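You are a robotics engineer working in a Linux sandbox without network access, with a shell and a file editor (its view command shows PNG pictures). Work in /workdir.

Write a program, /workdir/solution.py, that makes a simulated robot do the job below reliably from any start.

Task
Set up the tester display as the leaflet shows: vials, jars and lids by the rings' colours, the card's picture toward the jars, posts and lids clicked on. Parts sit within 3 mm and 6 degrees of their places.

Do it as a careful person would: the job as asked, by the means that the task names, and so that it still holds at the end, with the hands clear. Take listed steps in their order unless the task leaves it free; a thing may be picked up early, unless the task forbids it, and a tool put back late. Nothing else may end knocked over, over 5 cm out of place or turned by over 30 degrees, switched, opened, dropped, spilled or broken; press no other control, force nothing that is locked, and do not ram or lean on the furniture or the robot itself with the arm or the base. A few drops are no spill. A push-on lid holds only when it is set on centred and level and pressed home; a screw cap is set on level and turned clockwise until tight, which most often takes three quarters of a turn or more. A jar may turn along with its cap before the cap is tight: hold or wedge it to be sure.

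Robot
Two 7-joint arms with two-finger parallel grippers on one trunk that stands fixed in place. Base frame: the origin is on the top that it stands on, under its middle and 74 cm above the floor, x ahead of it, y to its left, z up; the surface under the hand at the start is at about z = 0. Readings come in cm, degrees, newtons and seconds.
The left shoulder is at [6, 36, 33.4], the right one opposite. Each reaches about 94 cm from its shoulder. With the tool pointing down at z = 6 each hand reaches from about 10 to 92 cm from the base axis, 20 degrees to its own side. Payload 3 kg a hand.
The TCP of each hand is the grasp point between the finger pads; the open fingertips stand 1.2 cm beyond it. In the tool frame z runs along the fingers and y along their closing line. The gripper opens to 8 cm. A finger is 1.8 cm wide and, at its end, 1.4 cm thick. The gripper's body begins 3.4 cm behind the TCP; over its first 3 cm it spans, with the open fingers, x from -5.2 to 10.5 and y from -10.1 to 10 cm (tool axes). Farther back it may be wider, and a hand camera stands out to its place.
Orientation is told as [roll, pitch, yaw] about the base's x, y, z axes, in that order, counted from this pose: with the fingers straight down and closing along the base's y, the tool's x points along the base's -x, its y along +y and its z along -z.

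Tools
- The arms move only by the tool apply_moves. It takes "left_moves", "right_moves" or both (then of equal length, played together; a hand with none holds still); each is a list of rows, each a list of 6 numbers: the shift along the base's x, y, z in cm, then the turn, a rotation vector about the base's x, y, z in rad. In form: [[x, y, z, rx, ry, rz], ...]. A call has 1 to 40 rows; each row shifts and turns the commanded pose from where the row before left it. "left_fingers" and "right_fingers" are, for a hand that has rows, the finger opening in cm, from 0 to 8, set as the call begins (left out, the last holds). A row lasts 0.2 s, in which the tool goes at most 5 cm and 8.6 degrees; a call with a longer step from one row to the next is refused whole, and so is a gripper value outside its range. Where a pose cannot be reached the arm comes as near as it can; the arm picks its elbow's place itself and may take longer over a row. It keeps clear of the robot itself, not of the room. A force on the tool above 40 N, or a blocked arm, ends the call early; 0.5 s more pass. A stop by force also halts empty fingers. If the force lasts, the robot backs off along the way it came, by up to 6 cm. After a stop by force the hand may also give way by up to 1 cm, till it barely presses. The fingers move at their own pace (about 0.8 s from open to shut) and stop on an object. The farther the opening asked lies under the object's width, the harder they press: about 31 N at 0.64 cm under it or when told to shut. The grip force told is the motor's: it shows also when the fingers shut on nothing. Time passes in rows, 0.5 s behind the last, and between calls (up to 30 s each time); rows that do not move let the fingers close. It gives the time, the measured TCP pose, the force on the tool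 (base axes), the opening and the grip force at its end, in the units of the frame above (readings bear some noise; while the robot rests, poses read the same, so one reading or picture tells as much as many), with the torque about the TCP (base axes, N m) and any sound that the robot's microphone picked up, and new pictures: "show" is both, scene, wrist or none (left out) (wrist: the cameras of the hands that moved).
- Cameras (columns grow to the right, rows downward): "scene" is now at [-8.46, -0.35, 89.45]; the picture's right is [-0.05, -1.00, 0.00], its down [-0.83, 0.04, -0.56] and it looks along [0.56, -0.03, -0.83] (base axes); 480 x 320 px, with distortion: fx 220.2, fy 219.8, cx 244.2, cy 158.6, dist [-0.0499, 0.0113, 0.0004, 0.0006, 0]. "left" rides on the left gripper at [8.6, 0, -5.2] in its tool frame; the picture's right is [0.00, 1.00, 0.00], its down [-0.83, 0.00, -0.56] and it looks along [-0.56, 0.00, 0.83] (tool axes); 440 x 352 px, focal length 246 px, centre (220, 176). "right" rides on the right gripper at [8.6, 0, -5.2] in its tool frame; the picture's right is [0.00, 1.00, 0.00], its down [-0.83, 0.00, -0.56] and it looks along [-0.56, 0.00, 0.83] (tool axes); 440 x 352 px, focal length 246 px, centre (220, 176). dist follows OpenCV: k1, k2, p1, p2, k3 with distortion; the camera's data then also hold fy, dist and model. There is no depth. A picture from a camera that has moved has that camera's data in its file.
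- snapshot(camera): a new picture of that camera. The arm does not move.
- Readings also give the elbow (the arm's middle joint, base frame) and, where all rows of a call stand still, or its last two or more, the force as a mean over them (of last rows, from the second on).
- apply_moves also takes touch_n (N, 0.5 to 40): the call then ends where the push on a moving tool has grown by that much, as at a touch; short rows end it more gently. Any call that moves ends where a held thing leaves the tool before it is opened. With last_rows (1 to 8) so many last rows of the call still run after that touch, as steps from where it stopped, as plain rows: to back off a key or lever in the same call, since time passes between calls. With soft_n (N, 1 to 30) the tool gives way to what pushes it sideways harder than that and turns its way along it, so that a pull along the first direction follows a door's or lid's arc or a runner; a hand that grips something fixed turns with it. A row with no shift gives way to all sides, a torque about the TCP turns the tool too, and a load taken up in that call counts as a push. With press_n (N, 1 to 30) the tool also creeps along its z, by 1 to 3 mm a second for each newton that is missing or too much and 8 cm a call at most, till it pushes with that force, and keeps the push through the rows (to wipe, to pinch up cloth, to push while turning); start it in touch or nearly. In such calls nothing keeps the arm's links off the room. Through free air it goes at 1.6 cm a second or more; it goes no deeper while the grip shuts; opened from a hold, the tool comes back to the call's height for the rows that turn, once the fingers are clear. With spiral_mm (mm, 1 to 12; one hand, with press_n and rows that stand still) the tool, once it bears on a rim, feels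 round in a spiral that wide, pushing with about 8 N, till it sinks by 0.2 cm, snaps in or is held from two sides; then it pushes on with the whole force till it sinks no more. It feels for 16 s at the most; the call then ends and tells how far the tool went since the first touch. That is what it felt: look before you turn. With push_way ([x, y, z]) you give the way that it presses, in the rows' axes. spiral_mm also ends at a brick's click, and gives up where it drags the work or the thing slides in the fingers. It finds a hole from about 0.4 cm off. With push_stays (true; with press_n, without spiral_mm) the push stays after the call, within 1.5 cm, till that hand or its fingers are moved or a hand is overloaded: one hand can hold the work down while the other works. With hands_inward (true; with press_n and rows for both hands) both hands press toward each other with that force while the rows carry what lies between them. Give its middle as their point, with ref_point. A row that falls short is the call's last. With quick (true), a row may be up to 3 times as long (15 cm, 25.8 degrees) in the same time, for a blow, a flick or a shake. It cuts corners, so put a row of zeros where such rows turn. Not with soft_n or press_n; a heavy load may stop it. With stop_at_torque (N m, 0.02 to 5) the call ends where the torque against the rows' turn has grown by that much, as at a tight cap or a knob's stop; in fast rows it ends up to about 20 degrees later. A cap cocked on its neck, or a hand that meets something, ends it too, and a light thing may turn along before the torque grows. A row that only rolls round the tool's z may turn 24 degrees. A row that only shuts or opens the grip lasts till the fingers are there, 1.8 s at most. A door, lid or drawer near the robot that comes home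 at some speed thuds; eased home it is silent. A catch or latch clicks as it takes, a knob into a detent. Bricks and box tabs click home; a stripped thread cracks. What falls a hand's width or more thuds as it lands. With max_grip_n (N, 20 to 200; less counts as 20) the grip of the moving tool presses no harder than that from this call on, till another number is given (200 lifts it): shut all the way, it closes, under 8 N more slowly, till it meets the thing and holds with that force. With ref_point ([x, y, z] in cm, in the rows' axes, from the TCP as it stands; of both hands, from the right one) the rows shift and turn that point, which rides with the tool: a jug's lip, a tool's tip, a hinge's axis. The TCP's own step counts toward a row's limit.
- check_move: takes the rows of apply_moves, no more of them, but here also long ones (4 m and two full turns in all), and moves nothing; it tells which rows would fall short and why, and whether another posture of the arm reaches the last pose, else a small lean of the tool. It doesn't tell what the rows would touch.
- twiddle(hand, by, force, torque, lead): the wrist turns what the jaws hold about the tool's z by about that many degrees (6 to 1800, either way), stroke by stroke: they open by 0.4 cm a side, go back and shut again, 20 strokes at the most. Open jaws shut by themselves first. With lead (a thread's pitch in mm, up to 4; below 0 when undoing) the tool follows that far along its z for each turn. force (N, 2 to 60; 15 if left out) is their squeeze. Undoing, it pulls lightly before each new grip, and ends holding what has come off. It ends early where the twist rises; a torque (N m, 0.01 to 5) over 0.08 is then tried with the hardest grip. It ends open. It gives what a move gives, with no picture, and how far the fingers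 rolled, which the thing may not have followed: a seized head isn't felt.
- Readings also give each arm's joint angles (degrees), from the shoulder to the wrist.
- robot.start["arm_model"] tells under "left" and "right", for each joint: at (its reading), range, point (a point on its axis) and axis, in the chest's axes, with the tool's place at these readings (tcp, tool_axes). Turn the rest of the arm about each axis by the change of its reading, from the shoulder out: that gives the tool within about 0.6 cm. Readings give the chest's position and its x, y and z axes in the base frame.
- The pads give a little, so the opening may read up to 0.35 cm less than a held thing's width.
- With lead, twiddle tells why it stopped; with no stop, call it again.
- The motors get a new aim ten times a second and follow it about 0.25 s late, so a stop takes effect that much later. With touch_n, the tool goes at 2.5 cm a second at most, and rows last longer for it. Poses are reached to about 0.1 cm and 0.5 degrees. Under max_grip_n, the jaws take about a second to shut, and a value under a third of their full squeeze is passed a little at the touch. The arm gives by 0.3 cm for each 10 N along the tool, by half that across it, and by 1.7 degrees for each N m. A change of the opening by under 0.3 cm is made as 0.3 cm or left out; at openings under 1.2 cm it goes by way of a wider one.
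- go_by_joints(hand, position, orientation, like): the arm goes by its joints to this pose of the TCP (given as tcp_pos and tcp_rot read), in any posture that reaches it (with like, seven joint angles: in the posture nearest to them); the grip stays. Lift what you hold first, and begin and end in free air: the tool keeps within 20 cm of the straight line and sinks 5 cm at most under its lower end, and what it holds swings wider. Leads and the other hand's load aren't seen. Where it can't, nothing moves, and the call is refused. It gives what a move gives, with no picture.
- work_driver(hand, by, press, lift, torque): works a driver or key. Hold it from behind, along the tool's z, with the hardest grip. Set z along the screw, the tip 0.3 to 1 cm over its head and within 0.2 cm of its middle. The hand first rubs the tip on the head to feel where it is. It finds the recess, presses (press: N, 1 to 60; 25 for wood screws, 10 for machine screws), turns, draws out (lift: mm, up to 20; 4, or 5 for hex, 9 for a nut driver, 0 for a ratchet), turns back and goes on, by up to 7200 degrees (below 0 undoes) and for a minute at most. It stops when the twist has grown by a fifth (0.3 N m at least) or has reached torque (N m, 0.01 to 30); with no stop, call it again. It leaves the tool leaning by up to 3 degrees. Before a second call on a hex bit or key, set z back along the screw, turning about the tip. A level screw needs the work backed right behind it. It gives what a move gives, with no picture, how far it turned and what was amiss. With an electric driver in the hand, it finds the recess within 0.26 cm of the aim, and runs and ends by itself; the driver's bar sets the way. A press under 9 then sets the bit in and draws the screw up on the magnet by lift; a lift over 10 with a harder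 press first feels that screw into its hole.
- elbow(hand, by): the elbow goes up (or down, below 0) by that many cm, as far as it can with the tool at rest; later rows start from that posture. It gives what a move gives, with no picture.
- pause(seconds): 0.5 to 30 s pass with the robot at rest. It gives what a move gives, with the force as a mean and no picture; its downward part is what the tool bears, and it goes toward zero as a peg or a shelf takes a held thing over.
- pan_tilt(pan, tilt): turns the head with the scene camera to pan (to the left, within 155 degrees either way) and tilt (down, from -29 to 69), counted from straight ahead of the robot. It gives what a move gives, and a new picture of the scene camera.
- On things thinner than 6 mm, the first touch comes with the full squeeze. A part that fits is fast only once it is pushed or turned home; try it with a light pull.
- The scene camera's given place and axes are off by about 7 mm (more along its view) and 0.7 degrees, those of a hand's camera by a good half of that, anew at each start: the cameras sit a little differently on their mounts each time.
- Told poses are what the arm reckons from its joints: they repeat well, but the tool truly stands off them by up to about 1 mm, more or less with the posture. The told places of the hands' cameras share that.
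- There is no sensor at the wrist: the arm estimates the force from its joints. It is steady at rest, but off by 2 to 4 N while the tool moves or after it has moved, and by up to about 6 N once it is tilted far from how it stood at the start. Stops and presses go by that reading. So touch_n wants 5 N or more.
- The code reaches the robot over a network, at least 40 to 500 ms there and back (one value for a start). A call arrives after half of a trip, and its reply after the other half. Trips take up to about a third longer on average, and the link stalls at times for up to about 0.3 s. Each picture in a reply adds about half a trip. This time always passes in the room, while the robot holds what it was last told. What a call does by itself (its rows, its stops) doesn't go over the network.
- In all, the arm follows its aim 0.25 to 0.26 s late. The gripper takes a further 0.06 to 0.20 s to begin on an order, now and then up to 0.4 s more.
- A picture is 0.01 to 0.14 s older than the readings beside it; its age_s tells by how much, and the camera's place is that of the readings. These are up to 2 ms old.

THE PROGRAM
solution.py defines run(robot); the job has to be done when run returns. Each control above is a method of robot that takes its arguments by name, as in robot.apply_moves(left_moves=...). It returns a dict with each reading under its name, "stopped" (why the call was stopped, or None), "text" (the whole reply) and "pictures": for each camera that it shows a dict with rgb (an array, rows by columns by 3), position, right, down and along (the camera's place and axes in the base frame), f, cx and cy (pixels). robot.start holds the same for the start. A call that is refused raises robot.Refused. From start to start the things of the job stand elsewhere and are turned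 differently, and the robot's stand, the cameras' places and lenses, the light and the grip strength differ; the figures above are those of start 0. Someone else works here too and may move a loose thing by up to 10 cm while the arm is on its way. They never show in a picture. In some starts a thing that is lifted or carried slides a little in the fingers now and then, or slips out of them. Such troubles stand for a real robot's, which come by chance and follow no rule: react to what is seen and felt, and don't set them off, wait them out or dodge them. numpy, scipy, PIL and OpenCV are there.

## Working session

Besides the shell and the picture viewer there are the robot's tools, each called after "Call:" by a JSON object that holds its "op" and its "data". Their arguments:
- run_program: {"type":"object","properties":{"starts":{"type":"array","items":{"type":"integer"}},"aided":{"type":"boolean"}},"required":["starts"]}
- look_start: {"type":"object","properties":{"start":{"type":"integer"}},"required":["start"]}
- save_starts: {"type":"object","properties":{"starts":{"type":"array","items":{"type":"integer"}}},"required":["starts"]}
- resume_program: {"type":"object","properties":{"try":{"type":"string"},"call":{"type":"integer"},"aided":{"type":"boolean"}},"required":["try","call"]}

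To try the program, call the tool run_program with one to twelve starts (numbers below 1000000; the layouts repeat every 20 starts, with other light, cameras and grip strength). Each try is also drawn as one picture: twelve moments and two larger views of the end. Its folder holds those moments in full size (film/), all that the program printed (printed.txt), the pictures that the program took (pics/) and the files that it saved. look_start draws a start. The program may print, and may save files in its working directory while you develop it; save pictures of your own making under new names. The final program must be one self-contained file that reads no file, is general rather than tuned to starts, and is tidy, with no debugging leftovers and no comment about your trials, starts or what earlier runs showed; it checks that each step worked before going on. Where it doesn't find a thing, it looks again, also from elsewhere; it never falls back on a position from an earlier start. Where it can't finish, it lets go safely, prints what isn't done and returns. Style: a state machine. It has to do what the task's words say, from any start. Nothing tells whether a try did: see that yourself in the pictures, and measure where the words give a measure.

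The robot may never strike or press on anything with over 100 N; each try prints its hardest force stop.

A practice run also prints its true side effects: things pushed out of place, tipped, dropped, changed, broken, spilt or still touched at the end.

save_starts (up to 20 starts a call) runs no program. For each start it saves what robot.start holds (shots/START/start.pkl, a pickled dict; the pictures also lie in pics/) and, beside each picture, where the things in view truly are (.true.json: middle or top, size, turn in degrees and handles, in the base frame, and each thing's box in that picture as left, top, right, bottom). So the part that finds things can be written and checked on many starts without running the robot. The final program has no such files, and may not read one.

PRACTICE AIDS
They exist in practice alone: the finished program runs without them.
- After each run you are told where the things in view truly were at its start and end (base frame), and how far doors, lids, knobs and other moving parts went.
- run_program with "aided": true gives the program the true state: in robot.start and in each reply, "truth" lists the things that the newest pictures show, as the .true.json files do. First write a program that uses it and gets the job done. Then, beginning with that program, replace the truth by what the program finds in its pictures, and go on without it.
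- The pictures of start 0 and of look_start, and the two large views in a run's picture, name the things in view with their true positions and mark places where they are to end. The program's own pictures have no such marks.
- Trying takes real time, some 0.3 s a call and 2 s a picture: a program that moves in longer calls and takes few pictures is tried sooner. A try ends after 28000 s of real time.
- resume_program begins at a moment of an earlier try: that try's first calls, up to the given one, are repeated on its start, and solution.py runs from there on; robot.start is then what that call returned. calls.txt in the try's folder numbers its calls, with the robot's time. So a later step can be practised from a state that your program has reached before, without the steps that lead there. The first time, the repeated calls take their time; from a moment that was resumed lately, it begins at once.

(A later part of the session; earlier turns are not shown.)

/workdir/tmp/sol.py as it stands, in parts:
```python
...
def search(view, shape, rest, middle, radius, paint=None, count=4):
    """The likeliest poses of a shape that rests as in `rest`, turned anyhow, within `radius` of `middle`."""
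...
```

```bash
cd /workdir/dev && cat p6_plan.py p4_arm.py
```

```text
# --------------------------------------------------------------------------------- planning


@dataclass(frozen=True)
class Grip:
    """Where the TCP is in the part's frame, how the hand is turned there, and the width it spans."""
    z: float
    width: float
    x: float = 0.0
    heading: float = 0.0
    lean: float = 0.0
    aside: float = 0.0      # how far the TCP is off the part's axis, toward the side that the hand leans to
    cost: float = 0.0

    @property
    def pose(self):
        return upright(self.x, 0, self.z, self.heading) @ pose_of((-np.sign(self.lean) * self.aside, 0, 0), tool_axes(0, self.lean))


def lying_grips(heights, width, aside, heading=0, leans=(48, -70, 43, -76, 55, 90, -90)):
    """Grips for a part that lies: from the side of its top, or else from straight above."""
    return [Grip(z, width, 0, heading, lean, aside, 1.0 + 0.1 * rank + 0.2 * place)
            for place, z in enumerate(heights) for rank, lean in enumerate(leans)]


GRIPS = {
    "post": [Grip(6.0, 1.8), Grip(6.0, 2.6, heading=90, cost=0.4), Grip(6.4, 1.8, lean=15, cost=0.6),
             *(Grip(6.2, 1.8, lean=lean, cost=0.8) for lean in both_ways(30)),
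             *lying_grips([6.0], 1.8, 0.35), *lying_grips([6.0], 2.6, 0.72, heading=90)],
    "riser": [Grip(2.8, 4.4), *(Grip(4.3, 2.94, x, heading=90, cost=1.5) for x in both_ways(2.9))],
    "card": [Grip(7.2, 0.4), Grip(7.2, 0.4, heading=180)],
    "vial": [Grip(3.6, 2.2, lean=10), Grip(5.6, 1.44, lean=10, cost=0.6), Grip(3.9, 2.2, lean=-38, cost=0.9),
             *lying_grips([3.3, 4.0], 2.2, 0.55)],
    "jar": [Grip(2.35, 3.74, lean=8), Grip(2.45, 3.74, lean=16, cost=0.4), Grip(2.35, 3.74, cost=0.4),
            *lying_grips([2.6], 3.74, 0.6, leans=(-60, 33)), *lying_grips([1.4], 3.74, 0.6, leans=(90, -90, 120, -120))],
    "lid": [Grip(1.5, 3.76, lean=8), Grip(1.6, 3.76, lean=16, cost=0.4), Grip(1.45, 3.76, cost=0.4)]}
SINKS = {"post": 0.93, "riser": 1.15, "card": 1.8, "vial": 1.2, "jar": 0.77, "lid": 0.7}    # how deep each goes in
CLICKS = ("post", "lid")
WIDE_PLAY, CLOSE_PLAY = 1.3, 0.6    # by how much the fingers open beyond a part's width
MOST_SLIDE = 3.5                    # how far a part can slide in the fingers and still be held


@dataclass
class Plan:
    arm: Arm
    grip: Grip
    opening: float
    pick: np.ndarray        # tool poses
    place: np.ndarray
    cost: float


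def clearance(shapes, tool, bodies, enough=2.0):
    """The least gap between shapes that ride on the tool and the bodies."""
    return min([enough] + [gap_between(shape, tool @ hold, *body, enough) for shape, hold in shapes for body in bodies])


def hand_shapes(opening):
    return [(HAND_BODY, np.eye(4)), (fingers_shape(opening), np.eye(4))]


def stance_cost(arm, tool, hand, bodies):
    """How awkward it is to have the hand at a pose: inf if it touches something or is out of reach."""
    lowest = [apply(tool, shape.skin)[:, 2].min() for shape, _ in hand]
    if lowest[0] < BOARD_TOP + 0.2 or lowest[1] < 0.05:
        return np.inf
    postures = [arm.solve(shifted(tool, lift * UP)) for lift in (0, 8)]
    if any(joints is None for joints in postures):
        return np.inf
    gap = clearance(hand, tool, bodies)
    elbow, wrist = arm.forward(postures[0])[2][[3, 5]]
    forearm = np.linspace(elbow, wrist, 6)
    gap = min([gap] + [shape.distance(apply(inverse(pose), forearm)) - 7.5 for shape, pose in bodies if shape.radius > 15])
    if gap < 0.15:
        return np.inf
    return 1.5 * max(0.0, 1.3 - gap) ** 2 + max(0.0, 1 - min(map(arm.leeway, postures)) / 25) ** 2


def cheapest(options, cost_of, limit=np.inf):
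    """Of (least cost, option) pairs, the one whose full cost is lowest and under the limit."""
    best = limit, None
    for least, option in sorted(options, key=lambda entry: entry[0]):
        if least >= best[0] - 0.02:
            break
        cost = least + cost_of(option)
        if cost < best[0]:
            best = cost, option
    return best


def shyness(thing, tool):
    """The cost of going about a step in the same way as when it went wrong."""
    return sum(1.5 * ramp(abs(wrap(heading_of(tool) - heading_of(old))), 60, 10)
               for old in thing.shunned if np.linalg.norm((tool - old)[:2, 3]) < 12)


def tools_for(thing, pose, hold):
    """The tool poses that put a thing at a pose, or at one that looks the same, with the hand above it."""
    tools = [pose @ upright(0, 0, 0, spin) @ inverse(hold) for spin in range(0, 360, thing.shape.symmetry or 15)]
    return [tool for tool in tools if abs(tool[2, 1]) < 0.45 and tool[2, 2] < -0.2]


def plan_place(world, arm, thing, end, hold, width):
    """The cost and the tool pose for setting a thing down at a pose; the camera best looks from the display's front."""
    front, hand, bodies = yaw_of(world.plinth.pose) + 90, hand_shapes(width + CLOSE_PLAY), world.bodies(thing)
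    options = [(0.3 * abs(wrap(heading_of(tool) - front)) / 90 * (not thing.shape.symmetry)
                + 5 * abs(tool[2, 1]) + shyness(thing, tool), tool) for tool in tools_for(thing, end, hold)]
    return cheapest(options, lambda tool: stance_cost(arm, tool, hand, bodies))


def plan_pick(world, arm, thing, start, grip, place, limit):
    """The cost, and the tool pose and opening, for taking a thing with little turning of the wrist till `place`."""
    wrist, sense, middle = arm.solve(place)[6], np.sign(arm.axes[6, 2]), arm.limits[6].mean()
    hands, bodies = {play: hand_shapes(grip.width + play) for play in (WIDE_PLAY, CLOSE_PLAY)}, world.bodies(thing)
    options = []
    for tool in tools_for(thing, start, inverse(grip.pose)):
        angle = wrist + sense * (arm.bearing_of(place) - heading_of(place) + heading_of(tool) - arm.bearing_of(tool))
        cost = 0.4 * abs(wrap(angle - middle) + middle - wrist) / 180 + 2 * abs(tool[2, 1]) + shyness(thing, tool)
        options += [(cost + 2.0 * (play == CLOSE_PLAY), (tool, play)) for play in hands]
    return cheapest(options, lambda option: stance_cost(arm, option[0], hands[option[1]], bodies), limit)


def plan_transfer(world, arms, thing, start, end, places=None):
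    """The best hand and grip for taking a thing from one pose to another, or None.

    `places` keeps the ways of setting it down for further calls with the same end.
    """
    best, places = None, {} if places is None else places
    for grip in GRIPS[thing.kind]:
        for arm in sorted(arms, key=lambda arm: np.linalg.norm(arm.shoulder - start[:3, 3])):
            least, limit = grip.cost + np.linalg.norm(arm.shoulder - start[:3, 3]) / 100, best.cost if best else np.inf
            if least >= limit or not tools_for(thing, start, inverse(grip.pose)):
                continue
            if (arm, grip) not in places:
                places[arm, grip] = plan_place(world, arm, thing, end, inverse(grip.pose), grip.width)
            place_cost, place = places[arm, grip]
            if place is not None:
                pick_cost, pick = plan_pick(world, arm, thing, start, grip, place, limit - least - place_cost)
                if pick is not None:
                    best = Plan(arm, grip, grip.width + pick[1], pick[0], place, least + place_cost + pick_cost)
    return best


def plan_detour(world, arms, thing, spots):
    """A pose at one of the spots, stood up if need be, from which a thing can go on to its seat; or None."""
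    rest, bodies, places = thing.resting_pose(), world.bodies(thing), {}
    lies = tilt_of(rest) > 45
    settling = np.radians(wrap(tilt_of(rest), 90)) * unit(np.cross(rest[:3, 2], UP))
    settled = pose_of(axes=nudged(rest, [0, 0, 0, *settling])[:3, :3])
    settled = shifted(settled, -np.append(apply(settled, thing.shape.middle)[:2], apply(settled, thing.shape.skin)[:, 2].min()))

    def awkwardness(spot):
        room = min([9.0] + [shape.distance(apply(inverse(pose), spot[None])) for shape, pose in bodies])
        return np.linalg.norm(spot - thing.middle) / 10 - room

    def first_leg(pose):
        plan = plan_transfer(world, arms, thing, rest, pose)
        return plan.cost / 4 if plan else np.inf

    tried, best = [], (np.inf, None)
    for spot in sorted(spots, key=awkwardness):
        if len(tried) < 12 and best[0] > 2.0 and all(np.linalg.norm(spot - other) > 5 for other in tried):
            tried.append(spot)
            poses = [upright(*spot, yaw) @ stance for stance in ([np.eye(4), settled] if lies else [settled])
                     for yaw in (range(0, 360, 30) if thing.shape.symmetry or lies else [0])]
            onward = [(plan_transfer(world, arms, thing, pose, thing.seat_pose(), places), pose) for pose in poses
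                      if clearance([(thing.shape, np.eye(4))], pose, bodies) > 1.0]
            better = cheapest([(plan.cost, pose) for plan, pose in onward if plan], first_leg, best[0])
            best = best if better[1] is None else better
    return best[1]


def plan_look(world, arms, point, distance, lean, headings):
    """The hand and tool pose from which a camera sees a point, given (cost, heading) pairs."""
    options = []
    for cost, heading in headings:
        for more in (0, 15, 30):
            axes = tool_axes(heading, lean + more)
            tool = pose_of(point - axes @ apply(CAMERA_IN_TOOL, (0, -0.08 * distance, distance)), axes)
            options += [(cost + more / 10 + np.linalg.norm(arm.shoulder - point) / 50, (arm, tool)) for arm in arms]
    hand, bodies = hand_shapes(8), world.bodies()
    return cheapest(options, lambda option: 3 * stance_cost(*option, hand, bodies))[1]


def plan_opening(arm, width, bodies):
    """The widest opening for which the fingers have room where they are."""
    openings = width + CLOSE_PLAY + 0.5 * np.arange(5)
    room = np.minimum.accumulate([clearance(hand_shapes(opening)[1:], arm.pose, bodies, 0.55) for opening in openings])
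    return openings[room > room[0] - 0.05][-1]


def plan_route(arm, goal, bodies):
    """The lowest height at which the hand and its load, even if that slides, can cross to above a goal."""
    load = [(arm.held.shape, shifted(arm.hold, (0, 0, slide))) for slide in (0, MOST_SLIDE) if arm.held]
    shapes = hand_shapes(arm.gap) + load
    height, bodies = max(arm.pose[2, 3], goal[2, 3]), [body for body in bodies if body[0] not in (SHOULDER, NECK)]
    for tool in arm.line(arm.pose, goal, 2.0, 8.0):
        hangs = tool[2, 3] - min(apply(tool @ hold, shape.skin)[:, 2].min() for shape, hold in shapes)
        height = max(height, hangs + BOARD_TOP + 2.0)
        while height < FLYING_HEIGHT and clearance(shapes, raised(tool, height), bodies, 1.5) < 1.5:
            height += 1.0
    return height


# ------------------------------------------------------------------------------------- arms

FLYING_HEIGHT = 34.0                # above everything on the table
PARTS_HEIGHT = 19.0                 # above the parts and the display
STILL = np.zeros((1, 6))


class Trouble(Exception):
    """A step did not work out."""


def heading_of(tool):
    return float(np.degrees(np.arctan2(-tool[0, 1], tool[1, 1])))


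class Arm:
    """One arm: its kinematics, its latest readings and its plain moves."""

    def __init__(self, robot, name):
        self.robot, self.name = robot, name
        model = robot.start["arm_model"][name]
        chest = pose_of(robot.start["chest position"], np.array(robot.start["chest axes"]).T)
        self.zero, self.limits = np.array(model["at"]), np.array(model["range"])
        self.axes, self.points = unit(model["axis"]) @ chest[:3, :3].T, apply(chest, model["point"])
        self.tool = chest @ pose_of(model["tcp"], Rotation.from_matrix(np.array(model["tool_axes"]).T).as_matrix())
        self.shoulder = self.points[1]
        self.gains, self.mount = np.ones(3), np.eye(4)
        self.held = self.hold = None        # the thing in the fingers, and its pose in the tool's frame
        self.parked = self.heard_click = False
        self.read(robot.start)
        self.aim = self.pose                # the commanded pose, which the tool follows within a dead band

    def read(self, reply):
        def reading(key):
            return np.array(reply[f"{self.name}_{key}"], float)

        self.pose = pose_of(reading("tcp_pos"), turn("xyz", reading("tcp_rot")) @ TOOL_DOWN)
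        self.joints, self.force, self.gap = reading("joint angles"), reading("wrist_force"), float(reading("finger_gap"))
        self.heard_click |= any(sound in str(reply.get("heard")) for sound in ("snap", "click"))
        if self.held:
            self.held.pose = self.pose @ self.hold
        return reply

    def forward(self, joints):
        """The tool's pose at these joint angles, and each joint's axis and a point on it."""
        moved, axes, points = np.eye(4), [], []
        for axis, point, angle in zip(self.axes, self.points, np.radians(joints - self.zero)):
            axes.append(moved[:3, :3] @ axis)
            points.append(apply(moved, point))
            spin = cv2.Rodrigues(axis * angle)[0]
            moved = moved @ pose_of(point - spin @ point, spin)
        return moved @ self.tool, np.array(axes), np.array(points)

    def bearing_of(self, tool):
        wrist = apply(tool, (0, 0, -20)) - self.shoulder
        return float(np.degrees(np.arctan2(wrist[1], wrist[0])))

    def solve(self, goal):
        """The joint angles that reach a tool pose with the elbow up, or None."""
        joints = np.array([self.bearing_of(goal) * self.axes[0, 2], 15, 0, 115, 0, 55, 0])
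        joints[6] = (heading_of(goal) - heading_of(self.forward(joints)[0])) * np.sign(self.axes[6, 2])
        moving = [0, 1, 3, 4, 5, 6]
        for _ in range(20):
            tool, axes, points = self.forward(joints)
            error = twist_between(tool, goal) * [1, 1, 1, 30, 30, 30]
            if np.abs(error).max() < 0.1:
                joints[6] = wrap(joints[6] - self.limits[6].mean()) + self.limits[6].mean()
                return joints if self.leeway(joints) > 0 else None
            jacobian = np.hstack([np.cross(axes, tool[:3, 3] - points), 30 * axes])[moving].T
            step = np.linalg.solve(jacobian.T @ jacobian + np.eye(6), jacobian.T @ error)
            joints[moving] += np.degrees(step) / max(1.0, np.abs(step).max() / 0.5)
        return None

    def leeway(self, joints):
        """By how many degrees a posture stays off the joints' limits and off the stretched arm."""
        return min((joints - self.limits[:, 0]).min() - 3, (self.limits[:, 1] - joints).min() - 3, joints[3] - 35)

    def swing(self, start, goal):
        """The change of heading from the tool's present pose to a goal that keeps the wrist in range."""
        change, joints = wrap(heading_of(goal) - heading_of(start)), self.solve(goal)
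        if joints is None:
            return change
        likely = self.bearing_of(goal) - self.bearing_of(start) + (joints[6] - self.joints[6]) * np.sign(self.axes[6, 2])
        return likely + wrap(change - likely)

    def line(self, start, goal, step=4.0, angle=8.0):
        """Tool poses from `start` to `goal`, at most `step` cm and `angle` degrees apart."""
        swing = self.swing(start, goal)
        rest = twist_between(start, pose_of(goal[:3, 3], turn("z", -swing) @ goal[:3, :3]))
        count = int(max(np.linalg.norm(rest[:3]) / step, (abs(swing) + np.degrees(np.linalg.norm(rest[3:]))) / angle)) + 1
        return [nudged(nudged(start, share * rest), [0, 0, 0, 0, 0, share * np.radians(swing)])
                for share in np.linspace(0, 1, count + 1)]

    def play(self, rows, fingers=None, **options):
        if fingers is not None:
            options[f"{self.name}_fingers"] = float(np.clip(fingers, 0, 8))
        self.parked = False
        for first in range(0, len(rows), 40):
            batch = np.array(rows[first:first + 40])
            reply = self.read(self.robot.apply_moves(**{f"{self.name}_moves": batch.tolist()}, **options))
            for row in batch:
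                self.aim = nudged(self.aim, row)
            if reply["stopped"] or "press_n" in options or self.miss(self.aim) > 0.5:
                self.aim = self.pose
                break
        return reply

    def steer(self, goal, step=4.0, **options):
        poses = self.line(self.aim, goal, step)
        return self.play([twist_between(*pair) for pair in zip(poses, poses[1:])], **options)

    def miss(self, goal):
        twist = twist_between(self.pose, goal)
        return np.linalg.norm(twist[:3]) + 10 * np.linalg.norm(twist[3:])

    def glide(self, goal, step=4.0, **options):
        """Goes straight to a pose through free air."""
        for _ in range(2):
            reply = self.steer(goal, step, **options)
            if reply["stopped"]:
                raise Trouble(f"the {self.name} hand was stopped: {reply['stopped']}")
            if self.miss(goal) < 0.5:
                return
        raise Trouble(f"the {self.name} hand does not reach its goal")

    def rise(self, height, step=4.0):
        """Goes up to a height, straight for as long as it is among the parts."""
        if self.pose[2, 3] < height - 0.5:
            goal = self.within_reach(self.aim, height)
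            if self.pose[2, 3] < PARTS_HEIGHT < height and self.miss(raised(goal, self.pose[2, 3])) > 1.0:
                self.glide(self.within_reach(self.aim, PARTS_HEIGHT), step)
            self.glide(goal, step)

    def within_reach(self, tool, height):
        """The tool pose at another height, drawn off the other shoulder and into the arm's range if need be."""
        away = (tool[:3, 3] - self.shoulder * [1, -1, 1]) * [1, 1, 0]
        tool = shifted(raised(tool, height), (height > PARTS_HEIGHT) * max(0.0, 28 - np.linalg.norm(away)) * unit(away))
        outward = (tool[:3, 3] - self.shoulder) * [1, 1, 0]
        poses = [shifted(tool, share * (55 * unit(outward) - outward)) for share in np.linspace(0, 0.6, 7)]
        return next((pose for pose in poses if self.solve(pose) is not None), tool)

    def go_by_joints(self, goal, joints):
        orientation = Rotation.from_matrix(goal[:3, :3] @ TOOL_DOWN).as_euler("xyz", degrees=True)
        self.read(self.robot.go_by_joints(hand=self.name, position=goal[:3, 3].tolist(),
                                          orientation=orientation.tolist(), like=joints.tolist()))
        self.aim, self.parked = goal if self.miss(goal) < 0.5 else self.pose, False

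    def fly(self, goal):
        """Takes the empty hand over everything to above a goal, and the elbow up; a refused swing goes in two."""
        self.rise(FLYING_HEIGHT)
        above = self.within_reach(goal, max(FLYING_HEIGHT, goal[2, 3]))
        joints = self.solve(above)
        if joints is None:
            raise Trouble(f"the {self.name} hand has no posture for its goal")
        try:
            self.go_by_joints(above, joints)
        except self.robot.Refused:
            halfway = (self.joints + joints) / 2
            self.go_by_joints(self.within_reach(self.forward(halfway)[0], FLYING_HEIGHT + 4), halfway)
            self.glide(above)

    def park(self):
        """Swings the arm out to its own side."""
        if not self.parked:
            bearing = 35 * np.sign(self.shoulder[1])
            place = self.shoulder * [1, 1, 0] + turn("z", bearing) @ [44, 0, 42]
            self.fly(pose_of(place, tool_axes(bearing)))
            self.parked = True

    def set_fingers(self, opening):
        self.play(STILL, fingers=opening)

    def touch_down(self, goal, newtons=7.0, step=0.25):
        """Goes toward a pose until it touches something; tells whether it did."""
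        return bool(self.steer(goal, step, touch_n=newtons)["stopped"])

    def lower(self, goal):
        """Goes down to a pose through air that should be free, ready to stop at a touch."""
        self.glide(goal, step=0.5, touch_n=15)

    def press(self, newtons, seconds, **options):
        """Keeps up a downward push of that strength."""
        self.play(STILL.repeat(round(5 * seconds), axis=0), press_n=newtons, push_way=[0, 0, -1], **options)

    def picture(self):
        return self.robot.snapshot(camera=self.name)["pictures"][self.name]

    def view(self, picture=None):
        view = View(picture or self.picture(), self.gains, self.mount)
        view.blockers = [(fingers_shape(self.gap), self.pose)]
        return view
```

```bash
cd /workdir/runs && for d in 028_*; do echo == $d; awk '/== insert/{p=$0} /spiral_mm/{print p; print $0}' $d/log.txt | cut -c1-230; grep TEXT $d/log.txt | cut -c1-500; done
```

```text
== 028_start42
[407   684s r 805] == insert pink lid 
[411   690s r 816]     apply r 1 {'press_n': 10, 'push_way': [0, 0, -1], 'spiral_mm': 3} [48.77, 13.16, 5.64] [0.2, -8.4, -27.7] F [1.6, -0.2, 1.1] g 3.65 J [56, 40, -6, 104, -8, 34, 85] ez 52.29 STOP stopped in row 1 (right hand)
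[459   768s r 931] == insert teal lid 
[463   774s r 944]     apply r 1 {'press_n': 10, 'push_way': [0, 0, -1], 'spiral_mm': 3} [47.04, 7.59, 5.43] [0.0, -8.3, -24.1] F [1.6, 1.7, -0.2] g 3.65 J [67, 35, -19, 117, 6, 27, 71] ez 54.71 STOP stopped in row 1 (right hand):
[411   690s r 816]       TEXT [21.7, -14.4, 52.29] | right joints allow a turn about the tool's z of: [70.0, -320.0] | the right tool went since the first touch: [-0.03, 0.07, -0.47] | chest position: [0.02, 0.0, 33.4] | chest axes: [[1.0, 0.0, 0.0], [0.0, 1.0, 0.0], [0.0, 0.0, 1.0]] | head pan, tilt: [0.9, 55.6] | stopped in row 1 (right hand): it sank and bears again, or is held from two sides; the commanded pose is now the measured one
[463   774s r 944]       TEXT 31, 54.71] | right joints allow a turn about the tool's z of: [80.0, -320.0] | the right tool went since the first touch: [-0.1, 0.05, -0.2] | chest position: [0.02, 0.0, 33.4] | chest axes: [[1.0, 0.0, 0.0], [0.0, 1.0, 0.0], [0.0, 0.0, 1.0]] | head pan, tilt: [0.9, 55.6] | heard: snap | stopped in row 1 (right hand): it sank and bears again, or is held from two sides; the commanded pose is now the measured one
== 028_start43
[408   720s r 846] == insert pink lid 
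[412   735s r 877]     apply r 1 {'press_n': 10, 'push_way': [0, 0, -1], 'spiral_mm': 3} [63.11, -1.47, 6.02] [-0.9, -7.4, -143.4] F [-0.1, 1.4, 1.0] g 3.63 J [35, 45, -5, 91, 5, 51, -188] ez 49.79 STOP stopped in row 1 (right han
[435   775s r 937] == insert orange lid 
[439   790s r 971]     apply l 1 {'press_n': 10, 'push_way': [0, 0, -1], 'spiral_mm': 3} [51.13, -0.5, 5.65] [1.4, -8.2, -88.7] F [1.6, -0.6, 0.0] g 3.7 J [36, 30, 3, 124, 12, 20, -61] ez 56.4 STOP stopped in row 1 (left hand): it
[412   735s r 877]       TEXT .5, -20.2, 49.79] | right joints allow a turn about the tool's z of: [330.0, -50.0] | the right tool went since the first touch: [0.05, -0.33, 0.08] | chest position: [-0.0, -0.01, 33.41] | chest axes: [[1.0, 0.0, 0.0], [0.0, 1.0, 0.0], [0.0, 0.0, 1.0]] | head pan, tilt: [-2.3, 55.9] | stopped in row 1 (right hand): it sank and bears again, or is held from two sides; the commanded pose is now the measured one
[439   790s r 971]       TEXT [2.38, -34.2, 65.8] | left joints allow a turn about the tool's z of: [200.0, -210.0] | the left tool went since the first touch: [-0.41, 0.18, 0.11] | chest position: [-0.0, -0.01, 33.41] | chest axes: [[1.0, 0.0, 0.0], [0.0, 1.0, 0.0], [0.0, 0.0, 1.0]] | head pan, tilt: [-2.3, 55.9] | stopped in row 1 (left hand): it sank and bears again, or is held from two sides; the commanded pose is now the measured one
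== 028_start44
[213   448s r 496] == insert pink vial 
[217   457s r 506]     apply r 1 {'press_n': 10, 'push_way': [0, 0, -1], 'spiral_mm': 3} [62.68, -9.09, 7.81] [0.1, -10.2, -136.8] F [-1.6, 0.8, 1.5] g 2.09 J [19, 39, 8, 100, -11, 52, -190] ez 53.02 STOP stopped in row 1 (right h
[390   808s r 924] == insert teal lid 
[394   829s r 964]     apply l 1 {'press_n': 10, 'push_way': [0, 0, -1], 'spiral_mm': 3} [58.2, -1.03, 5.5] [0.3, -8.7, -99.4] F [-1.2, -0.4, 0.2] g 3.66 J [37, 38, -2, 108, 18, 31, -79] ez 53.19 STOP stopped in row 1 (left hand):
[217   457s r 506]       TEXT  -26.49, 53.02] | right joints allow a turn about the tool's z of: [340.0, -40.0] | the right tool went since the first touch: [-0.08, -0.03, -0.99] | chest position: [0.01, -0.01, 33.39] | chest axes: [[1.0, 0.0, 0.0], [0.0, 1.0, 0.0], [0.0, 0.0, 1.0]] | head pan, tilt: [-7.6, 56.1] | stopped in row 1 (right hand): it sank and bears again, or is held from two sides; the commanded pose is now the measured one
[394   829s r 964]       TEXT [2.72, -33.99, 65.8] | left joints allow a turn about the tool's z of: [170.0, -220.0] | the left tool went since the first touch: [0.09, 0.36, 0.04] | chest position: [0.01, -0.01, 33.39] | chest axes: [[1.0, 0.0, 0.0], [0.0, 1.0, 0.0], [0.0, 0.0, 1.0]] | head pan, tilt: [-7.6, 56.1] | stopped in row 1 (left hand): it sank and bears again, or is held from two sides; the commanded pose is now the measured one
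== 028_start45
[180   332s r 374] == insert pink vial 
[184   340s r 384]     apply r 1 {'press_n': 10, 'push_way': [0, 0, -1], 'spiral_mm': 3} [58.02, 8.64, 7.76] [0.1, -10.4, -137.5] F [1.1, -0.8, 1.5] g 2.11 J [30, 49, 13, 82, -12, 61, -175] ez 47.99 STOP stopped in row 1 (right ha
[373   677s r 785] == insert purple lid 
[377   685s r 799]     apply l 1 {'press_n': 10, 'push_way': [0, 0, -1], 'spiral_mm': 3} [41.06, 16.46, 5.54] [0.4, -8.6, -93.8] F [-1.0, -0.1, 2.0] g 3.63 J [16, 14, 15, 155, 30, 8, -93] ez 62.1 STOP stopped in row 1 (left hand):
[184   340s r 384]       TEXT 11, -19.59, 47.99] | right joints allow a turn about the tool's z of: [320.0, -40.0] | the right tool went since the first touch: [-0.14, -0.02, -1.1] | chest position: [0.01, -0.0, 33.41] | chest axes: [[1.0, 0.0, 0.0], [0.0, 1.0, 0.0], [0.0, 0.0, 1.0]] | head pan, tilt: [8.8, 57.0] | stopped in row 1 (right hand): it sank and bears again, or is held from two sides; the commanded pose is now the measured one
[377   685s r 799]       TEXT [2.6, -33.91, 65.78] | left joints allow a turn about the tool's z of: [190.0, -230.0] | the left tool went since the first touch: [-0.03, 0.05, -0.47] | chest position: [0.01, -0.0, 33.41] | chest axes: [[1.0, 0.0, 0.0], [0.0, 1.0, 0.0], [0.0, 0.0, 1.0]] | head pan, tilt: [8.8, 57.0] | stopped in row 1 (left hand): it sank and bears again, or is held from two sides; the commanded pose is now the measured one
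== 028_start47
== 028_start49
[193   326s r 377] == insert purple vial 
[197   332s r 386]     apply r 1 {'press_n': 10, 'push_way': [0, 0, -1], 'spiral_mm': 3} [50.71, 17.04, 7.76] [0.0, -10.3, -177.4] F [-2.8, 1.9, 1.4] g 2.1 J [36, 49, 16, 84, -5, 56, -132] ez 48.1 STOP stopped in row 1 (right hand
[389   638s r 749] == insert teal lid 
[393   659s r 794]     apply r 1 {'press_n': 10, 'push_way': [0, 0, -1], 'spiral_mm': 3} [56.77, 5.32, 5.5] [0.0, -7.3, -162.4] F [0.9, -1.7, 8.6] g 3.67 J [41, 44, -3, 95, 6, 48, -163] ez 50.6  
[197   332s r 386]       TEXT 8.19, -17.12, 48.1] | right joints allow a turn about the tool's z of: [280.0, -90.0] | the right tool went since the first touch: [-0.1, -0.09, -1.1] | chest position: [-0.01, 0.01, 33.4] | chest axes: [[1.0, 0.0, 0.0], [0.0, 1.0, 0.0], [0.0, 0.0, 1.0]] | head pan, tilt: [9.5, 58.2] | stopped in row 1 (right hand): it sank and bears again, or is held from two sides; the commanded pose is now the measured one
[393   659s r 794]       TEXT inger_gap: 3.67 | right_finger_force: 29.8 | right_joint angles: [41.2, 43.6, -2.9, 95.4, 6.3, 48.0, -163.1] | right_elbow: [27.21, -18.0, 50.6] | right joints allow a turn about the tool's z of: [310.0, -70.0] | the right tool went since the first touch: [-0.08, 0.1, -0.08] | chest position: [-0.01, 0.01, 33.4] | chest axes: [[1.0, 0.0, 0.0002], [0.0, 1.0, 0.0], [-0.0002, 0.0, 1.0]] | head pan, tilt: [9.5, 58.2]
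```

```bash
cd /workdir/runs && sed -n '/== carry pink lid/,/== choose_part/p' 028_start43/log.txt | cut -c1-260 | grep -v TEXT | head -60; echo; sed -n '/== carry orange lid/,/== choose_part/p' 028_start43/log.txt | cut -c1-260 | grep -v TEXT | head -60
```

```text
[403   709s r 827] == carry pink lid 
[404   711s r 829]     apply r 3  [38.05, 22.7, 12.66] [-0.1, -8.2, -128.6] F [0.7, -1.2, -0.4] g 3.68 J [61, 39, 0, 91, 2, 58, -171] ez 52.7  
[405   715s r 834]     apply r 12  [62.97, -1.05, 12.62] [0.1, -8.1, -143.7] F [-0.5, 0.0, 0.5] g 3.63 J [39, 39, -9, 91, 6, 58, -188] ez 52.61  
[405   715s r 834] == align pink lid 
[406   715s r 835]     pic 100 right
[406   715s r 838]   held pink lid q0.96 v0.90 meas [ 0.09 -0.1   0.37 -0.11  0.75  0.02] sd [0.13 0.07 0.1  0.81 0.8  0.96] used [ 0.08 -0.04  0.29 -0.03  0.15  0.  ]
[406   715s r 838]   match 100 plinth q0.97 v0.51 (54.08,-6.11,-0.00) y177.1 t0.2 d [ 0.05  0.03 -0.02]
[406   715s r 838]   match 100 pink jar q0.84 v0.83 (62.99,-1.05,1.39) y177.1 t0.2 d [-0.05  0.02 -0.03]
[407   720s r 845]     apply r 11 {'touch_n': 15} [62.99, -1.13, 7.32] [0.1, -8.1, -143.7] F [0.2, -0.9, -0.1] g 3.63 J [38, 44, -7, 91, 6, 53, -188] ez 50.2  
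[408   720s r 845]     pic 101 right
[408   720s r 845]   held pink lid q0.96 v0.91 meas [ 0.04 -0.06  0.05  0.09  0.76 -0.01] sd [0.12 0.07 0.1  0.81 0.79 0.96] used [ 0.01 -0.02  0.03  0.    0.13 -0.  ]
[408   720s r 846]   match 101 plinth q1.00 v0.52 (54.09,-6.13,0.03) y177.0 t0.2 d [ 0.01 -0.02  0.03]
[408   720s r 846]   match 101 pink jar q0.92 v0.30 (62.98,-1.08,1.45) y177.0 t0.4 d [-0.02 -0.01  0.02]
[408   720s r 846] == insert pink lid 
[409   722s r 847]     apply r 1  [63.0, -1.11, 7.01] [0.1, -8.1, -143.7] F [0.2, -1.4, 0.6] g 3.63 J [38, 45, -7, 90, 6, 53, -188] ez 50.0  
[410   723s r 848]     apply r 1  [62.93, -1.2, 6.84] [0.1, -8.1, -143.7] F [-0.1, -1.9, -1.1] g 3.63 J [38, 45, -7, 91, 6, 53, -188] ez 50.0  
[411   724s r 851]     apply r 6 {'touch_n': 7.0} [62.95, -1.23, 6.51] [0.1, -7.8, -143.7] F [0.7, -0.2, -1.0] g 3.63 J [38, 45, -7, 91, 5, 52, -188] ez 49.91 STOP stopped in row 4 (right hand): the force on the tool changed by as much as was asked; the comman
[412   735s r 877]     apply r 1 {'press_n': 10, 'push_way': [0, 0, -1], 'spiral_mm': 3} [63.11, -1.47, 6.02] [-0.9, -7.4, -143.4] F [-0.1, 1.4, 1.0] g 3.63 J [35, 45, -5, 91, 5, 51, -188] ez 49.79 STOP stopped in row 1 (right hand): it sank and bears again, o
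[413   736s r 880]     apply r 3 {'press_n': 2, 'push_way': [0, 0, -1]} [63.12, -1.45, 5.99] [-0.9, -7.4, -143.3] F [0.1, 1.2, 1.7] g 3.63 J [35, 45, -5, 91, 5, 51, -188] ez 49.71  
[413   736s r 880] == press pink lid h0.25 off [ 0.15 -0.25]
[414   738s r 884]     apply r 6 {'press_n': 11, 'push_way': [0, 0, -1]} [63.22, -1.36, 5.92] [-0.8, -7.2, -143.3] F [-2.1, 0.2, 10.7] g 3.63 J [35, 46, -5, 91, 5, 51, -188] ez 49.6  
[415   740s r 889]     apply r 6 {'press_n': 17, 'push_way': [0, 0, -1]} [63.26, -1.29, 5.92] [-0.9, -7.1, -143.3] F [-4.6, 0.2, 16.6] g 3.63 J [35, 46, -5, 91, 5, 51, -188] ez 49.6  
[416   742s r 893]     apply r 6 {'press_n': 22, 'push_way': [0, 0, -1]} [63.25, -1.26, 5.8] [-0.8, -7.0, -143.4] F [-7.0, -0.5, 21.7] g 3.63 J [35, 46, -5, 91, 5, 51, -188] ez 49.6  HEARD snap
[417   743s r 897]     apply r 4 {'press_n': 2, 'push_way': [0, 0, -1]} [63.16, -1.35, 5.84] [-0.9, -7.1, -143.3] F [1.0, 3.0, 2.3] g 3.63 J [35, 46, -4, 91, 5, 51, -188] ez 49.69  
[417   743s r 897] == release pink lid h0.10 off [ 0.2  -0.15]
[418   744s r 900]     apply r 1 {'right_fingers': 6.359999999999999} [63.16, -1.35, 5.83] [-1.0, -7.0, -143.3] F [0.5, -0.1, 0.9] g 6.35 J [35, 46, -4, 91, 5, 51, -188] ez 49.69  
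[419   746s r 901]     apply r 4  [63.08, -1.47, 12.11] [-0.6, -7.4, -143.3] F [0.8, -0.7, -1.8] g 6.35 J [35, 39, -4, 92, 3, 56, -187] ez 52.81  
[419   746s r 901] == verify pink lid h0.09 off [ 0.2  -0.14]
[420   746s r 902]     pic 102 right
[420   746s r 902]   match 102 plinth q0.96 v0.51 (54.10,-6.14,0.00) y177.0 t0.3 d [ 0.01 -0.01 -0.03]
[420   746s r 902]   match 102 pink jar q0.00 v0.00 (63.00,-1.10,1.42) y177.0 t0.4 d [0. 0. 0.]
[420   746s r 902]   match 102 pink lid q0.88 v1.00 (63.07,-1.20,3.86) y-143.5 t1.0 d [ 0.09 -0.09  0.05]
[420   746s r 902] == choose_part pink lid 

[430   768s r 924] == carry orange lid 
[431   769s r 926]     apply l 3  [45.05, 22.75, 11.5] [-0.1, -7.9, -103.3] F [-0.1, 0.6, -0.2] g 3.7 J [19, 3, 0, 154, 20, 24, -103] ez 64.5  
[432   772s r 931]     apply l 9  [51.53, -0.55, 11.5] [0.3, -7.6, -88.7] F [-0.9, 1.3, 0.4] g 3.7 J [38, 23, 0, 124, 12, 28, -60] ez 59.1  
[432   772s r 931] == align orange lid 
[433   772s r 932]     pic 105 left
[433   772s r 932]   held orange lid q0.97 v0.90 meas [-0.02  0.02 -0.02 -0.    0.47  0.  ] sd [0.12 0.06 0.1  0.79 0.78 0.95] used [-0.01  0.01 -0.02  0.    0.1   0.  ]
[433   772s r 932]   match 105 plinth q0.98 v0.48 (54.04,-6.13,0.04) y177.0 t0.3 d [-0.06  0.01  0.04]
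[433   772s r 932]   match 105 orange jar q0.93 v0.80 (51.48,-0.54,1.40) y177.0 t0.3 d [ 0.06 -0.05 -0.05]
[434   775s r 936]     apply l 10 {'touch_n': 15} [51.47, -0.52, 6.96] [0.3, -7.6, -88.7] F [0.3, 0.3, 1.0] g 3.7 J [37, 29, 2, 123, 12, 23, -61] ez 56.99  
[435   775s r 937]     pic 106 left
[435   775s r 937]   held orange lid q0.96 v0.91 meas [ 0.03 -0.    0.02 -0.11  0.24  0.02] sd [0.12 0.06 0.1  0.79 0.78 0.95] used [ 0.01 -0.    0.01 -0.01  0.04  0.  ]
[435   775s r 937]   match 106 plinth q0.98 v0.42 (54.04,-6.11,0.05) y177.0 t0.3 d [-0.01  0.02  0.01]
[435   775s r 937]   match 106 orange jar q0.93 v0.32 (51.48,-0.56,1.43) y177.1 t0.3 d [ 0.   -0.05  0.04]
[435   775s r 937] == insert orange lid 
[436   777s r 939]     apply l 1  [51.47, -0.5, 6.61] [0.3, -7.6, -88.7] F [1.0, -0.1, 1.1] g 3.7 J [37, 30, 2, 123, 12, 23, -61] ez 56.79  
[437   778s r 940]     apply l 1  [51.45, -0.65, 6.38] [0.3, -7.5, -88.7] F [0.3, 0.6, 0.4] g 3.7 J [37, 30, 2, 122, 12, 23, -61] ez 56.6  
[438   779s r 943]     apply l 6 {'touch_n': 7.0} [51.5, -0.64, 6.03] [0.3, -7.6, -88.7] F [-0.6, 0.4, -0.1] g 3.7 J [37, 31, 2, 122, 12, 22, -61] ez 56.4 STOP stopped in row 5 (left hand): the force on the tool changed by as much as was asked; the commanded p
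[439   790s r 971]     apply l 1 {'press_n': 10, 'push_way': [0, 0, -1], 'spiral_mm': 3} [51.13, -0.5, 5.65] [1.4, -8.2, -88.7] F [1.6, -0.6, 0.0] g 3.7 J [36, 30, 3, 124, 12, 20, -61] ez 56.4 STOP stopped in row 1 (left hand): it sank and bears again, or is h
[440   792s r 974]     apply l 3 {'press_n': 2, 'push_way': [0, 0, -1]} [51.17, -0.53, 5.59] [1.5, -8.3, -88.7] F [3.2, -0.9, 1.5] g 3.7 J [36, 31, 3, 124, 12, 19, -61] ez 56.4  
[440   792s r 974] == press orange lid h0.28 off [-0.26  0.1 ]
[441   793s r 979]     apply l 6 {'press_n': 11, 'push_way': [0, 0, -1]} [51.26, -0.57, 5.49] [1.4, -8.3, -88.7] F [0.5, 1.5, 10.5] g 3.7 J [36, 31, 3, 124, 12, 19, -61] ez 56.3  
[442   795s r 983]     apply l 6 {'press_n': 17, 'push_way': [0, 0, -1]} [51.3, -0.56, 5.36] [1.4, -8.4, -88.7] F [-0.3, 2.9, 17.0] g 3.7 J [36, 31, 3, 124, 12, 19, -61] ez 56.21  HEARD snap
[443   797s r 987]     apply l 4 {'press_n': 2, 'push_way': [0, 0, -1]} [51.25, -0.54, 5.4] [1.6, -8.3, -88.7] F [4.4, -0.9, 2.3] g 3.7 J [36, 31, 3, 124, 12, 19, -61] ez 56.19  
[443   797s r 987] == release orange lid h0.09 off [-0.18  0.09]
[444   798s r 990]     apply l 1 {'left_fingers': 4.359999999999999} [51.25, -0.53, 5.38] [1.6, -8.3, -88.7] F [0.0, -0.5, 0.9] g 4.39 J [36, 31, 3, 124, 12, 19, -61] ez 56.19  
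[445   800s r 991]     apply l 4  [51.08, -0.51, 12.16] [1.1, -8.2, -88.6] F [-0.4, 0.4, -0.1] g 4.39 J [36, 22, 3, 125, 10, 27, -59] ez 59.68  
[445   800s r 991] == verify orange lid h0.07 off [-0.18  0.1 ]
[446   800s r 992]     pic 107 left
[446   800s r 992]   match 107 plinth q0.99 v0.51 (54.05,-6.14,0.05) y177.0 t0.1 d [ 0.01 -0.03 -0.  ]
[446   800s r 992]   match 107 orange jar q0.00 v0.00 (51.49,-0.59,1.44) y177.0 t0.4 d [0. 0. 0.]
[446   800s r 992]   match 107 orange lid q1.00 v1.00 (51.48,-0.44,3.90) y-88.5 t0.5 d [-0.02  0.16  0.06]
[446   800s r 992] == choose_part orange lid 
```

```bash
cd /workdir/dev && cat p2_parts.py
```

```text
# ------------------------------------------------------------------------ the kit and the hand

COLOURS = ("pink", "teal", "orange", "purple")
BOARD_TOP = 0.6                     # the parts stand on the table or on boards this thick
PLINTH_TOP, RISER_TOP, SLOT_FLOOR, JAR_SHOULDER = 1.4, 2.8, 6.2, 2.4
COLUMNS = (-8.7, -2.9, 2.9, 8.7)    # rings and collars, along the plinth
RING_ROW, RISER_ROW, POST_ROW, POST_SPAN = -5.5, 1.4, 7.1, 7.0


def both_ways(half):
    return -half, half


def plinth_shape(ring_colours):
    solids = [Box("white", both_ways(12.2), both_ways(8.8), (0.4, PLINTH_TOP - 0.02))]
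    for x, colour in zip(COLUMNS, ring_colours):
        solids += [Tube(colour, 2.25, z, bore, (x, RING_ROW)) for z, bore in (((PLINTH_TOP, 2.03), 1.99), ((2.03, 2.17), 2.16))]
    for side in (-1, 1):
        solids.append(Tube("steel", 0.37, (PLINTH_TOP, 2.55), at=(side * 5.8, RISER_ROW)))
        for offset in (-0.6, 0.6):
            solids.append(Tube("steel", 0.22, (PLINTH_TOP, 2.33), at=(side * POST_SPAN + offset, POST_ROW)))
    return Shape(solids)


def post_shape(slot="shade", top="grey"):
    """A bar with a slot across its upper end, wider at the mouth."""
    solids = [Box("grey", both_ways(1.3), both_ways(0.9), (0, SLOT_FLOOR - 0.01)),
              Box(slot, both_ways(1.295), both_ways(0.245), (SLOT_FLOOR - 0.02, SLOT_FLOOR))]
    for side in (-1, 1):
        for paint, half, inner, outer, z in (("grey", 1.3, 0.25, 0.9, (SLOT_FLOOR - 0.02, 7.74)), ("grey", 1.3, 0.41, 0.9, (7.73, 7.995)),
                                             (slot, 1.295, 0.245, 0.41, (SLOT_FLOOR, 7.75)), (top, 1.295, 0.413, 0.897, (7.99, 8.0))):
            solids.append(Box(paint, both_ways(half), sorted((side * inner, side * outer)), z))
    return Shape(solids, 180)


SHADED_POST = post_shape("black", "black")      # as it looks under the hand that holds it


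def riser_shape():
    collars = [Tube("white", 1.47, (RISER_TOP, 4.0), bore=1.24, at=(x, 0)) for x in COLUMNS]
    return Shape([Box("wood", both_ways(10.8), both_ways(2.2), (0, RISER_TOP)), *collars], 180)


def card_shape():
    """The picture is on the side of -y; the back is plain."""
    return Shape([Box("white", both_ways(10.0), (-0.19, 0.2), (0, 8.4)),
                  Box("print", both_ways(9.99), (-0.2, -0.18), (2.4, 8.39)),
                  Box("pale", both_ways(9.99), (-0.2, -0.18), (0.005, 2.4))])


RIMS = {    # thin white lines on top of a part, as (x, y, weight); a negative weight marks where a line must have ended
    "riser": np.array([(x + 1.35 * np.cos(angle), 1.35 * np.sin(angle), 1) for x in COLUMNS for angle in np.arange(0, 6.2, 0.2)]),
    "card": np.array([(x, 0, 1 if abs(x) < 10 else -1) for x in spread(13.0, 0.2)])}


def holder_shape():
    return Shape([Box("wood", both_ways(5.0), both_ways(1.0), (0, 1.0))])


def vial_shape(colour):
    return Shape([Tube(colour, 1.1, (0, 1.7)), Tube("white", 1.12, (1.7, 3.58)), Tube(colour, 1.1, (3.58, 4.0)),
                  Tube(colour, 0.95, (4.0, 4.25)), Tube(colour, 0.75, (4.25, 6.28))], 0)


def jar_shape(colour):
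    return Shape([Tube(colour, 1.9, (0, JAR_SHOULDER)), Tube(colour, 1.52, (JAR_SHOULDER, 3.08)),
                  Tube("white", 1.38, (3.08, 3.11))], 0)


def lid_shape(colour):
    return Shape([Tube(colour, 1.9, (0, 1.15)), Tube(colour, 1.83, (1.15, 1.29)), Tube("white", 0.91, (1.29, 1.31))], 0)


def leaflet_shape():
    """The leaflet on its stand, facing -y."""
    sheet = Slanted(Box("white", both_ways(20.8), (0, 30.0), (-0.2, 0)), pose_of(axes=turn("x", 60)))
    return Shape([sheet, Box("white", both_ways(20.8), (0, 19.0), (0, 0.2))])


def fingers_shape(opening):
    solids = []
    for side in (-1, 1):
        for paint, half, inner, outer, z in (("black", 0.9, 0.0, 1.4, (-0.8, 1.2)), ("steel", 0.95, 0.3, 2.0, (-1.7, -0.8)),
                                             ("steel", 1.05, 0.9, 2.7, (-3.7, -1.7))):
            y = sorted((side * (opening / 2 + inner), side * (opening / 2 + outer)))
            solids.append(Box(paint, both_ways(half), y, z))
    return Shape(solids)


HAND_BODY = Shape([
    Box("white", both_ways(2.1), both_ways(10.3), (-7.0, -3.6)),
    Box("white", both_ways(3.1), both_ways(10.3), (-10.5, -7.0)),
    Box("grey", (-5.25, -2.0), both_ways(1.7), (-8.0, -4.2)),
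    Box("grey", (7.5, 11.2), both_ways(1.6), (-8.0, -4.2)),
    Box("grey", (2.0, 7.5), both_ways(0.7), (-10.0, -6.4)),
    Tube("white", 9.0, (-15.0, -10.5)),
    Tube("white", 5.5, (-30.0, -15.0))])
SHOULDER = Shape([Tube("white", 9.5, (0, 10.0)), Tube("white", 12.0, (10.0, 43.0))])      # with room to turn
NECK = Shape([Tube("black", 6.5, (0, 28.0)), Tube("black", 5.0, (28.0, 70.0), at=(-5.0, 0))])
CAMERA_IN_TOOL = pose_of((8.6, 0, -5.2), np.array([[0, 1, 0], [-0.828, 0, -0.5608], [-0.5608, 0, 0.828]]).T)
```

```bash
cd /workdir/dev && cat s_align.py; python3 - <<'E'
import pickle,glob,numpy as np,collections,re
st=collections.defaultdict(list)
for d in sorted(glob.glob('/workdir/runs/02[5-8]_*')):
    part=None;k=0;state=None
    for l in open(d+'/log.txt'):
        m=re.search(r'== (\w+) (?:\w+ )?(post|riser|card|vial|jar|lid)',l)
        if m:
            state=m.group(1);part=m.group(2);k=0
        if state=='align':
            m=re.search(r'match \d+ plinth q([\d.]+) v([\d.]+).*d \[(.*)\]',l)
            if m:
                dd=np.array(m.group(3).split(),float)
                st[part,min(k,1)].append((float(m.group(1)),float(m.group(2)),np.linalg.norm(dd[:2]),d[-11:]));k+=1
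for k,v in sorted(st.items()):
    a=np.array([x[:3] for x in v]);print(k,len(v),'v pct',np.percentile(a[:,1],[0,5,25,50]).round(2),'q',np.percentile(a[:,0],[0,5,50]).round(2),'d',np.percentile(a[:,2],[50,90,100]).round(2))
    print('    low:',[(x[3],x[0],x[1],round(x[2],2)) for x in v if x[1]<0.2][:14])
E
```

```text
import re,glob,collections,numpy as np,sys
S=collections.defaultdict(list)
for f in sorted(glob.glob('/workdir/runs/0*/log.txt')):
    run=f.split('/')[-2]
    if int(run[:3])<int(sys.argv[1]): continue
    state=None
    for l in open(f):
        m=re.search(r'== (\w+) (?:\w+ )??(post|riser|card|vial|jar|lid)',l)
        if '==' in l: state=(m[1],m[2]) if m else None; k=0
        m=re.search(r'match \d+ plinth q([\d.]+) v([\d.]+) .* d \[([^\]]*)\]',l)
        if m and state and state[0]=='align':
            d=np.array(m[3].split(),float); S[state[1],min(k,2)].append((float(m[1]),float(m[2]),np.hypot(*d[:2]))); k+=1
            if np.hypot(*d[:2])>.2 or float(m[1])<.7: print(run,state[1],k,l[:120].rstrip())
for k in sorted(S):
    a=np.array(S[k]); print(k,len(a),'q min %.2f'%a[:,0].min(),'v min %.2f med %.2f'%(a[:,1].min(),np.median(a[:,1])),'d med %.2f max %.2f'%(np.median(a[:,2]),a[:,2].max()))
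('card', 0) 17 v pct [0.56 0.57 0.58 0.66] q [0.92 0.95 0.98] d [0.11 0.18 0.21]
    low: []
('card', 1) 17 v pct [0.57 0.58 0.65 0.66] q [0.92 0.96 0.99] d [0.03 0.04 0.08]
    low: []
('jar', 0) 62 v pct [0.18 0.34 0.42 0.5 ] q [0.93 0.94 0.97] d [0.06 0.16 0.22]
    low: [('025_start30', 0.98, 0.18, np.float64(0.04))]
('jar', 1) 72 v pct [0.16 0.28 0.37 0.42] q [0.82 0.86 0.92] d [0.02 0.04 0.07]
    low: [('025_start30', 0.98, 0.16, np.float64(0.01))]
('lid', 0) 54 v pct [0.29 0.33 0.39 0.44] q [0.92 0.95 0.98] d [0.06 0.16 0.25]
    low: []
('lid', 1) 60 v pct [0.27 0.3  0.33 0.4 ] q [0.91 0.92 0.96] d [0.02 0.04 0.06]
    low: []
('post', 0) 60 v pct [0.04 0.33 0.4  0.53] q [0.   0.   0.98] d [0.1  0.21 0.8 ]
    low: [('026_start21', 1.0, 0.04, np.float64(0.09))]
('post', 1) 101 v pct [0.03 0.22 0.34 0.66] q [0.   0.   0.97] d [0.03 0.5  1.67]
    low: [('026_start21', 1.0, 0.03, np.float64(0.08)), ('026_start21', 0.99, 0.07, np.float64(0.03)), ('026_start21', 1.0, 0.08, np.float64(0.1)), ('026_start21', 1.0, 0.09, np.float64(0.05)), ('026_start21', 1.0, 0.04, np.float64(0.11))]
('riser', 0) 18 v pct [0.1  0.1  0.18 0.34] q [0.21 0.7  0.97] d [0.08 0.19 0.71]
    low: [('025_start26', 0.93, 0.11, np.float64(0.07)), ('027_start46', 0.79, 0.19, np.float64(0.11)), ('027_start50', 0.95, 0.1, np.float64(0.12)), ('027_start51', 0.93, 0.19, np.float64(0.11)), ('028_start42', 0.91, 0.18, np.float64(0.2)), ('028_start44', 1.0, 0.12, np.float64(0.07)), ('028_start45', 1.0, 0.1, np.float64(0.04))]
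('riser', 1) 26 v pct [0.07 0.08 0.17 0.31] q [0.3  0.91 0.96] d [0.05 0.28 0.91]
    low: [('025_start26', 1.0, 0.08, np.float64(0.03)), ('027_start46', 0.98, 0.16, np.float64(0.08)), ('027_start50', 1.0, 0.08, np.float64(0.44)), ('027_start50', 0.95, 0.08, np.float64(0.46)), ('027_start50', 0.3, 0.07, np.float64(0.12)), ('027_start51', 1.0, 0.16, np.float64(0.04)), ('028_start42', 0.99, 0.17, np.float64(0.02)), ('028_start47', 0.95, 0.19, np.float64(0.02)), ('028_start47', 0.99, 0.17, np.float64(0.05)), ('028_start49', 0.96, 0.18, np.float64(0.05)), ('028_start49', 0.97, 0.18, np.float64(0.07))]
('vial', 0) 68 v pct [0.   0.01 0.24 0.3 ] q [0.   0.01 0.98] d [0.07 0.16 0.24]
    low: [('025_start26', 1.0, 0.02, np.float64(0.06)), ('025_start26', 0.0, 0.0, np.float64(0.0)), ('025_start28', 1.0, 0.05, np.float64(0.13)), ('025_start28', 1.0, 0.07, np.float64(0.07)), ('025_start28', 0.0, 0.0, np.float64(0.0)), ('025_start30', 1.0, 0.09, np.float64(0.09)), ('027_start40', 1.0, 0.1, np.float64(0.07)), ('027_start48', 1.0, 0.02, np.float64(0.12)), ('027_start57', 0.0, 0.0, np.float64(0.0)), ('028_start42', 0.0, 0.0, np.float64(0.0)), ('028_start44', 0.99, 0.14, np.float64(0.21)), ('028_start47', 1.0, 0.17, np.float64(0.05)), ('028_start49', 0.98, 0.03, np.float64(0.24))]
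('vial', 1) 93 v pct [0.01 0.03 0.28 0.32] q [0.   0.93 0.97] d [0.02 0.06 0.4 ]
    low: [('025_start26', 1.0, 0.02, np.float64(0.08)), ('025_start26', 0.0, 0.01, np.float64(0.02)), ('025_start28', 0.98, 0.08, np.float64(0.11)), ('025_start28', 1.0, 0.08, np.float64(0.07)), ('025_start28', 0.99, 0.03, np.float64(0.03)), ('025_start30', 1.0, 0.1, np.float64(0.04)), ('027_start40', 1.0, 0.09, np.float64(0.04)), ('027_start48', 0.85, 0.03, np.float64(0.14)), ('027_start57', 0.97, 0.03, np.float64(0.1)), ('028_start42', 0.99, 0.14, np.float64(0.08)), ('028_start42', 1.0, 0.12, np.float64(0.03)), ('028_start43', 0.99, 0.18, np.float64(0.03)), ('028_start44', 0.99, 0.16, np.float64(0.04)), ('028_start44', 0.98, 0.14, np.float64(0.04))]
```

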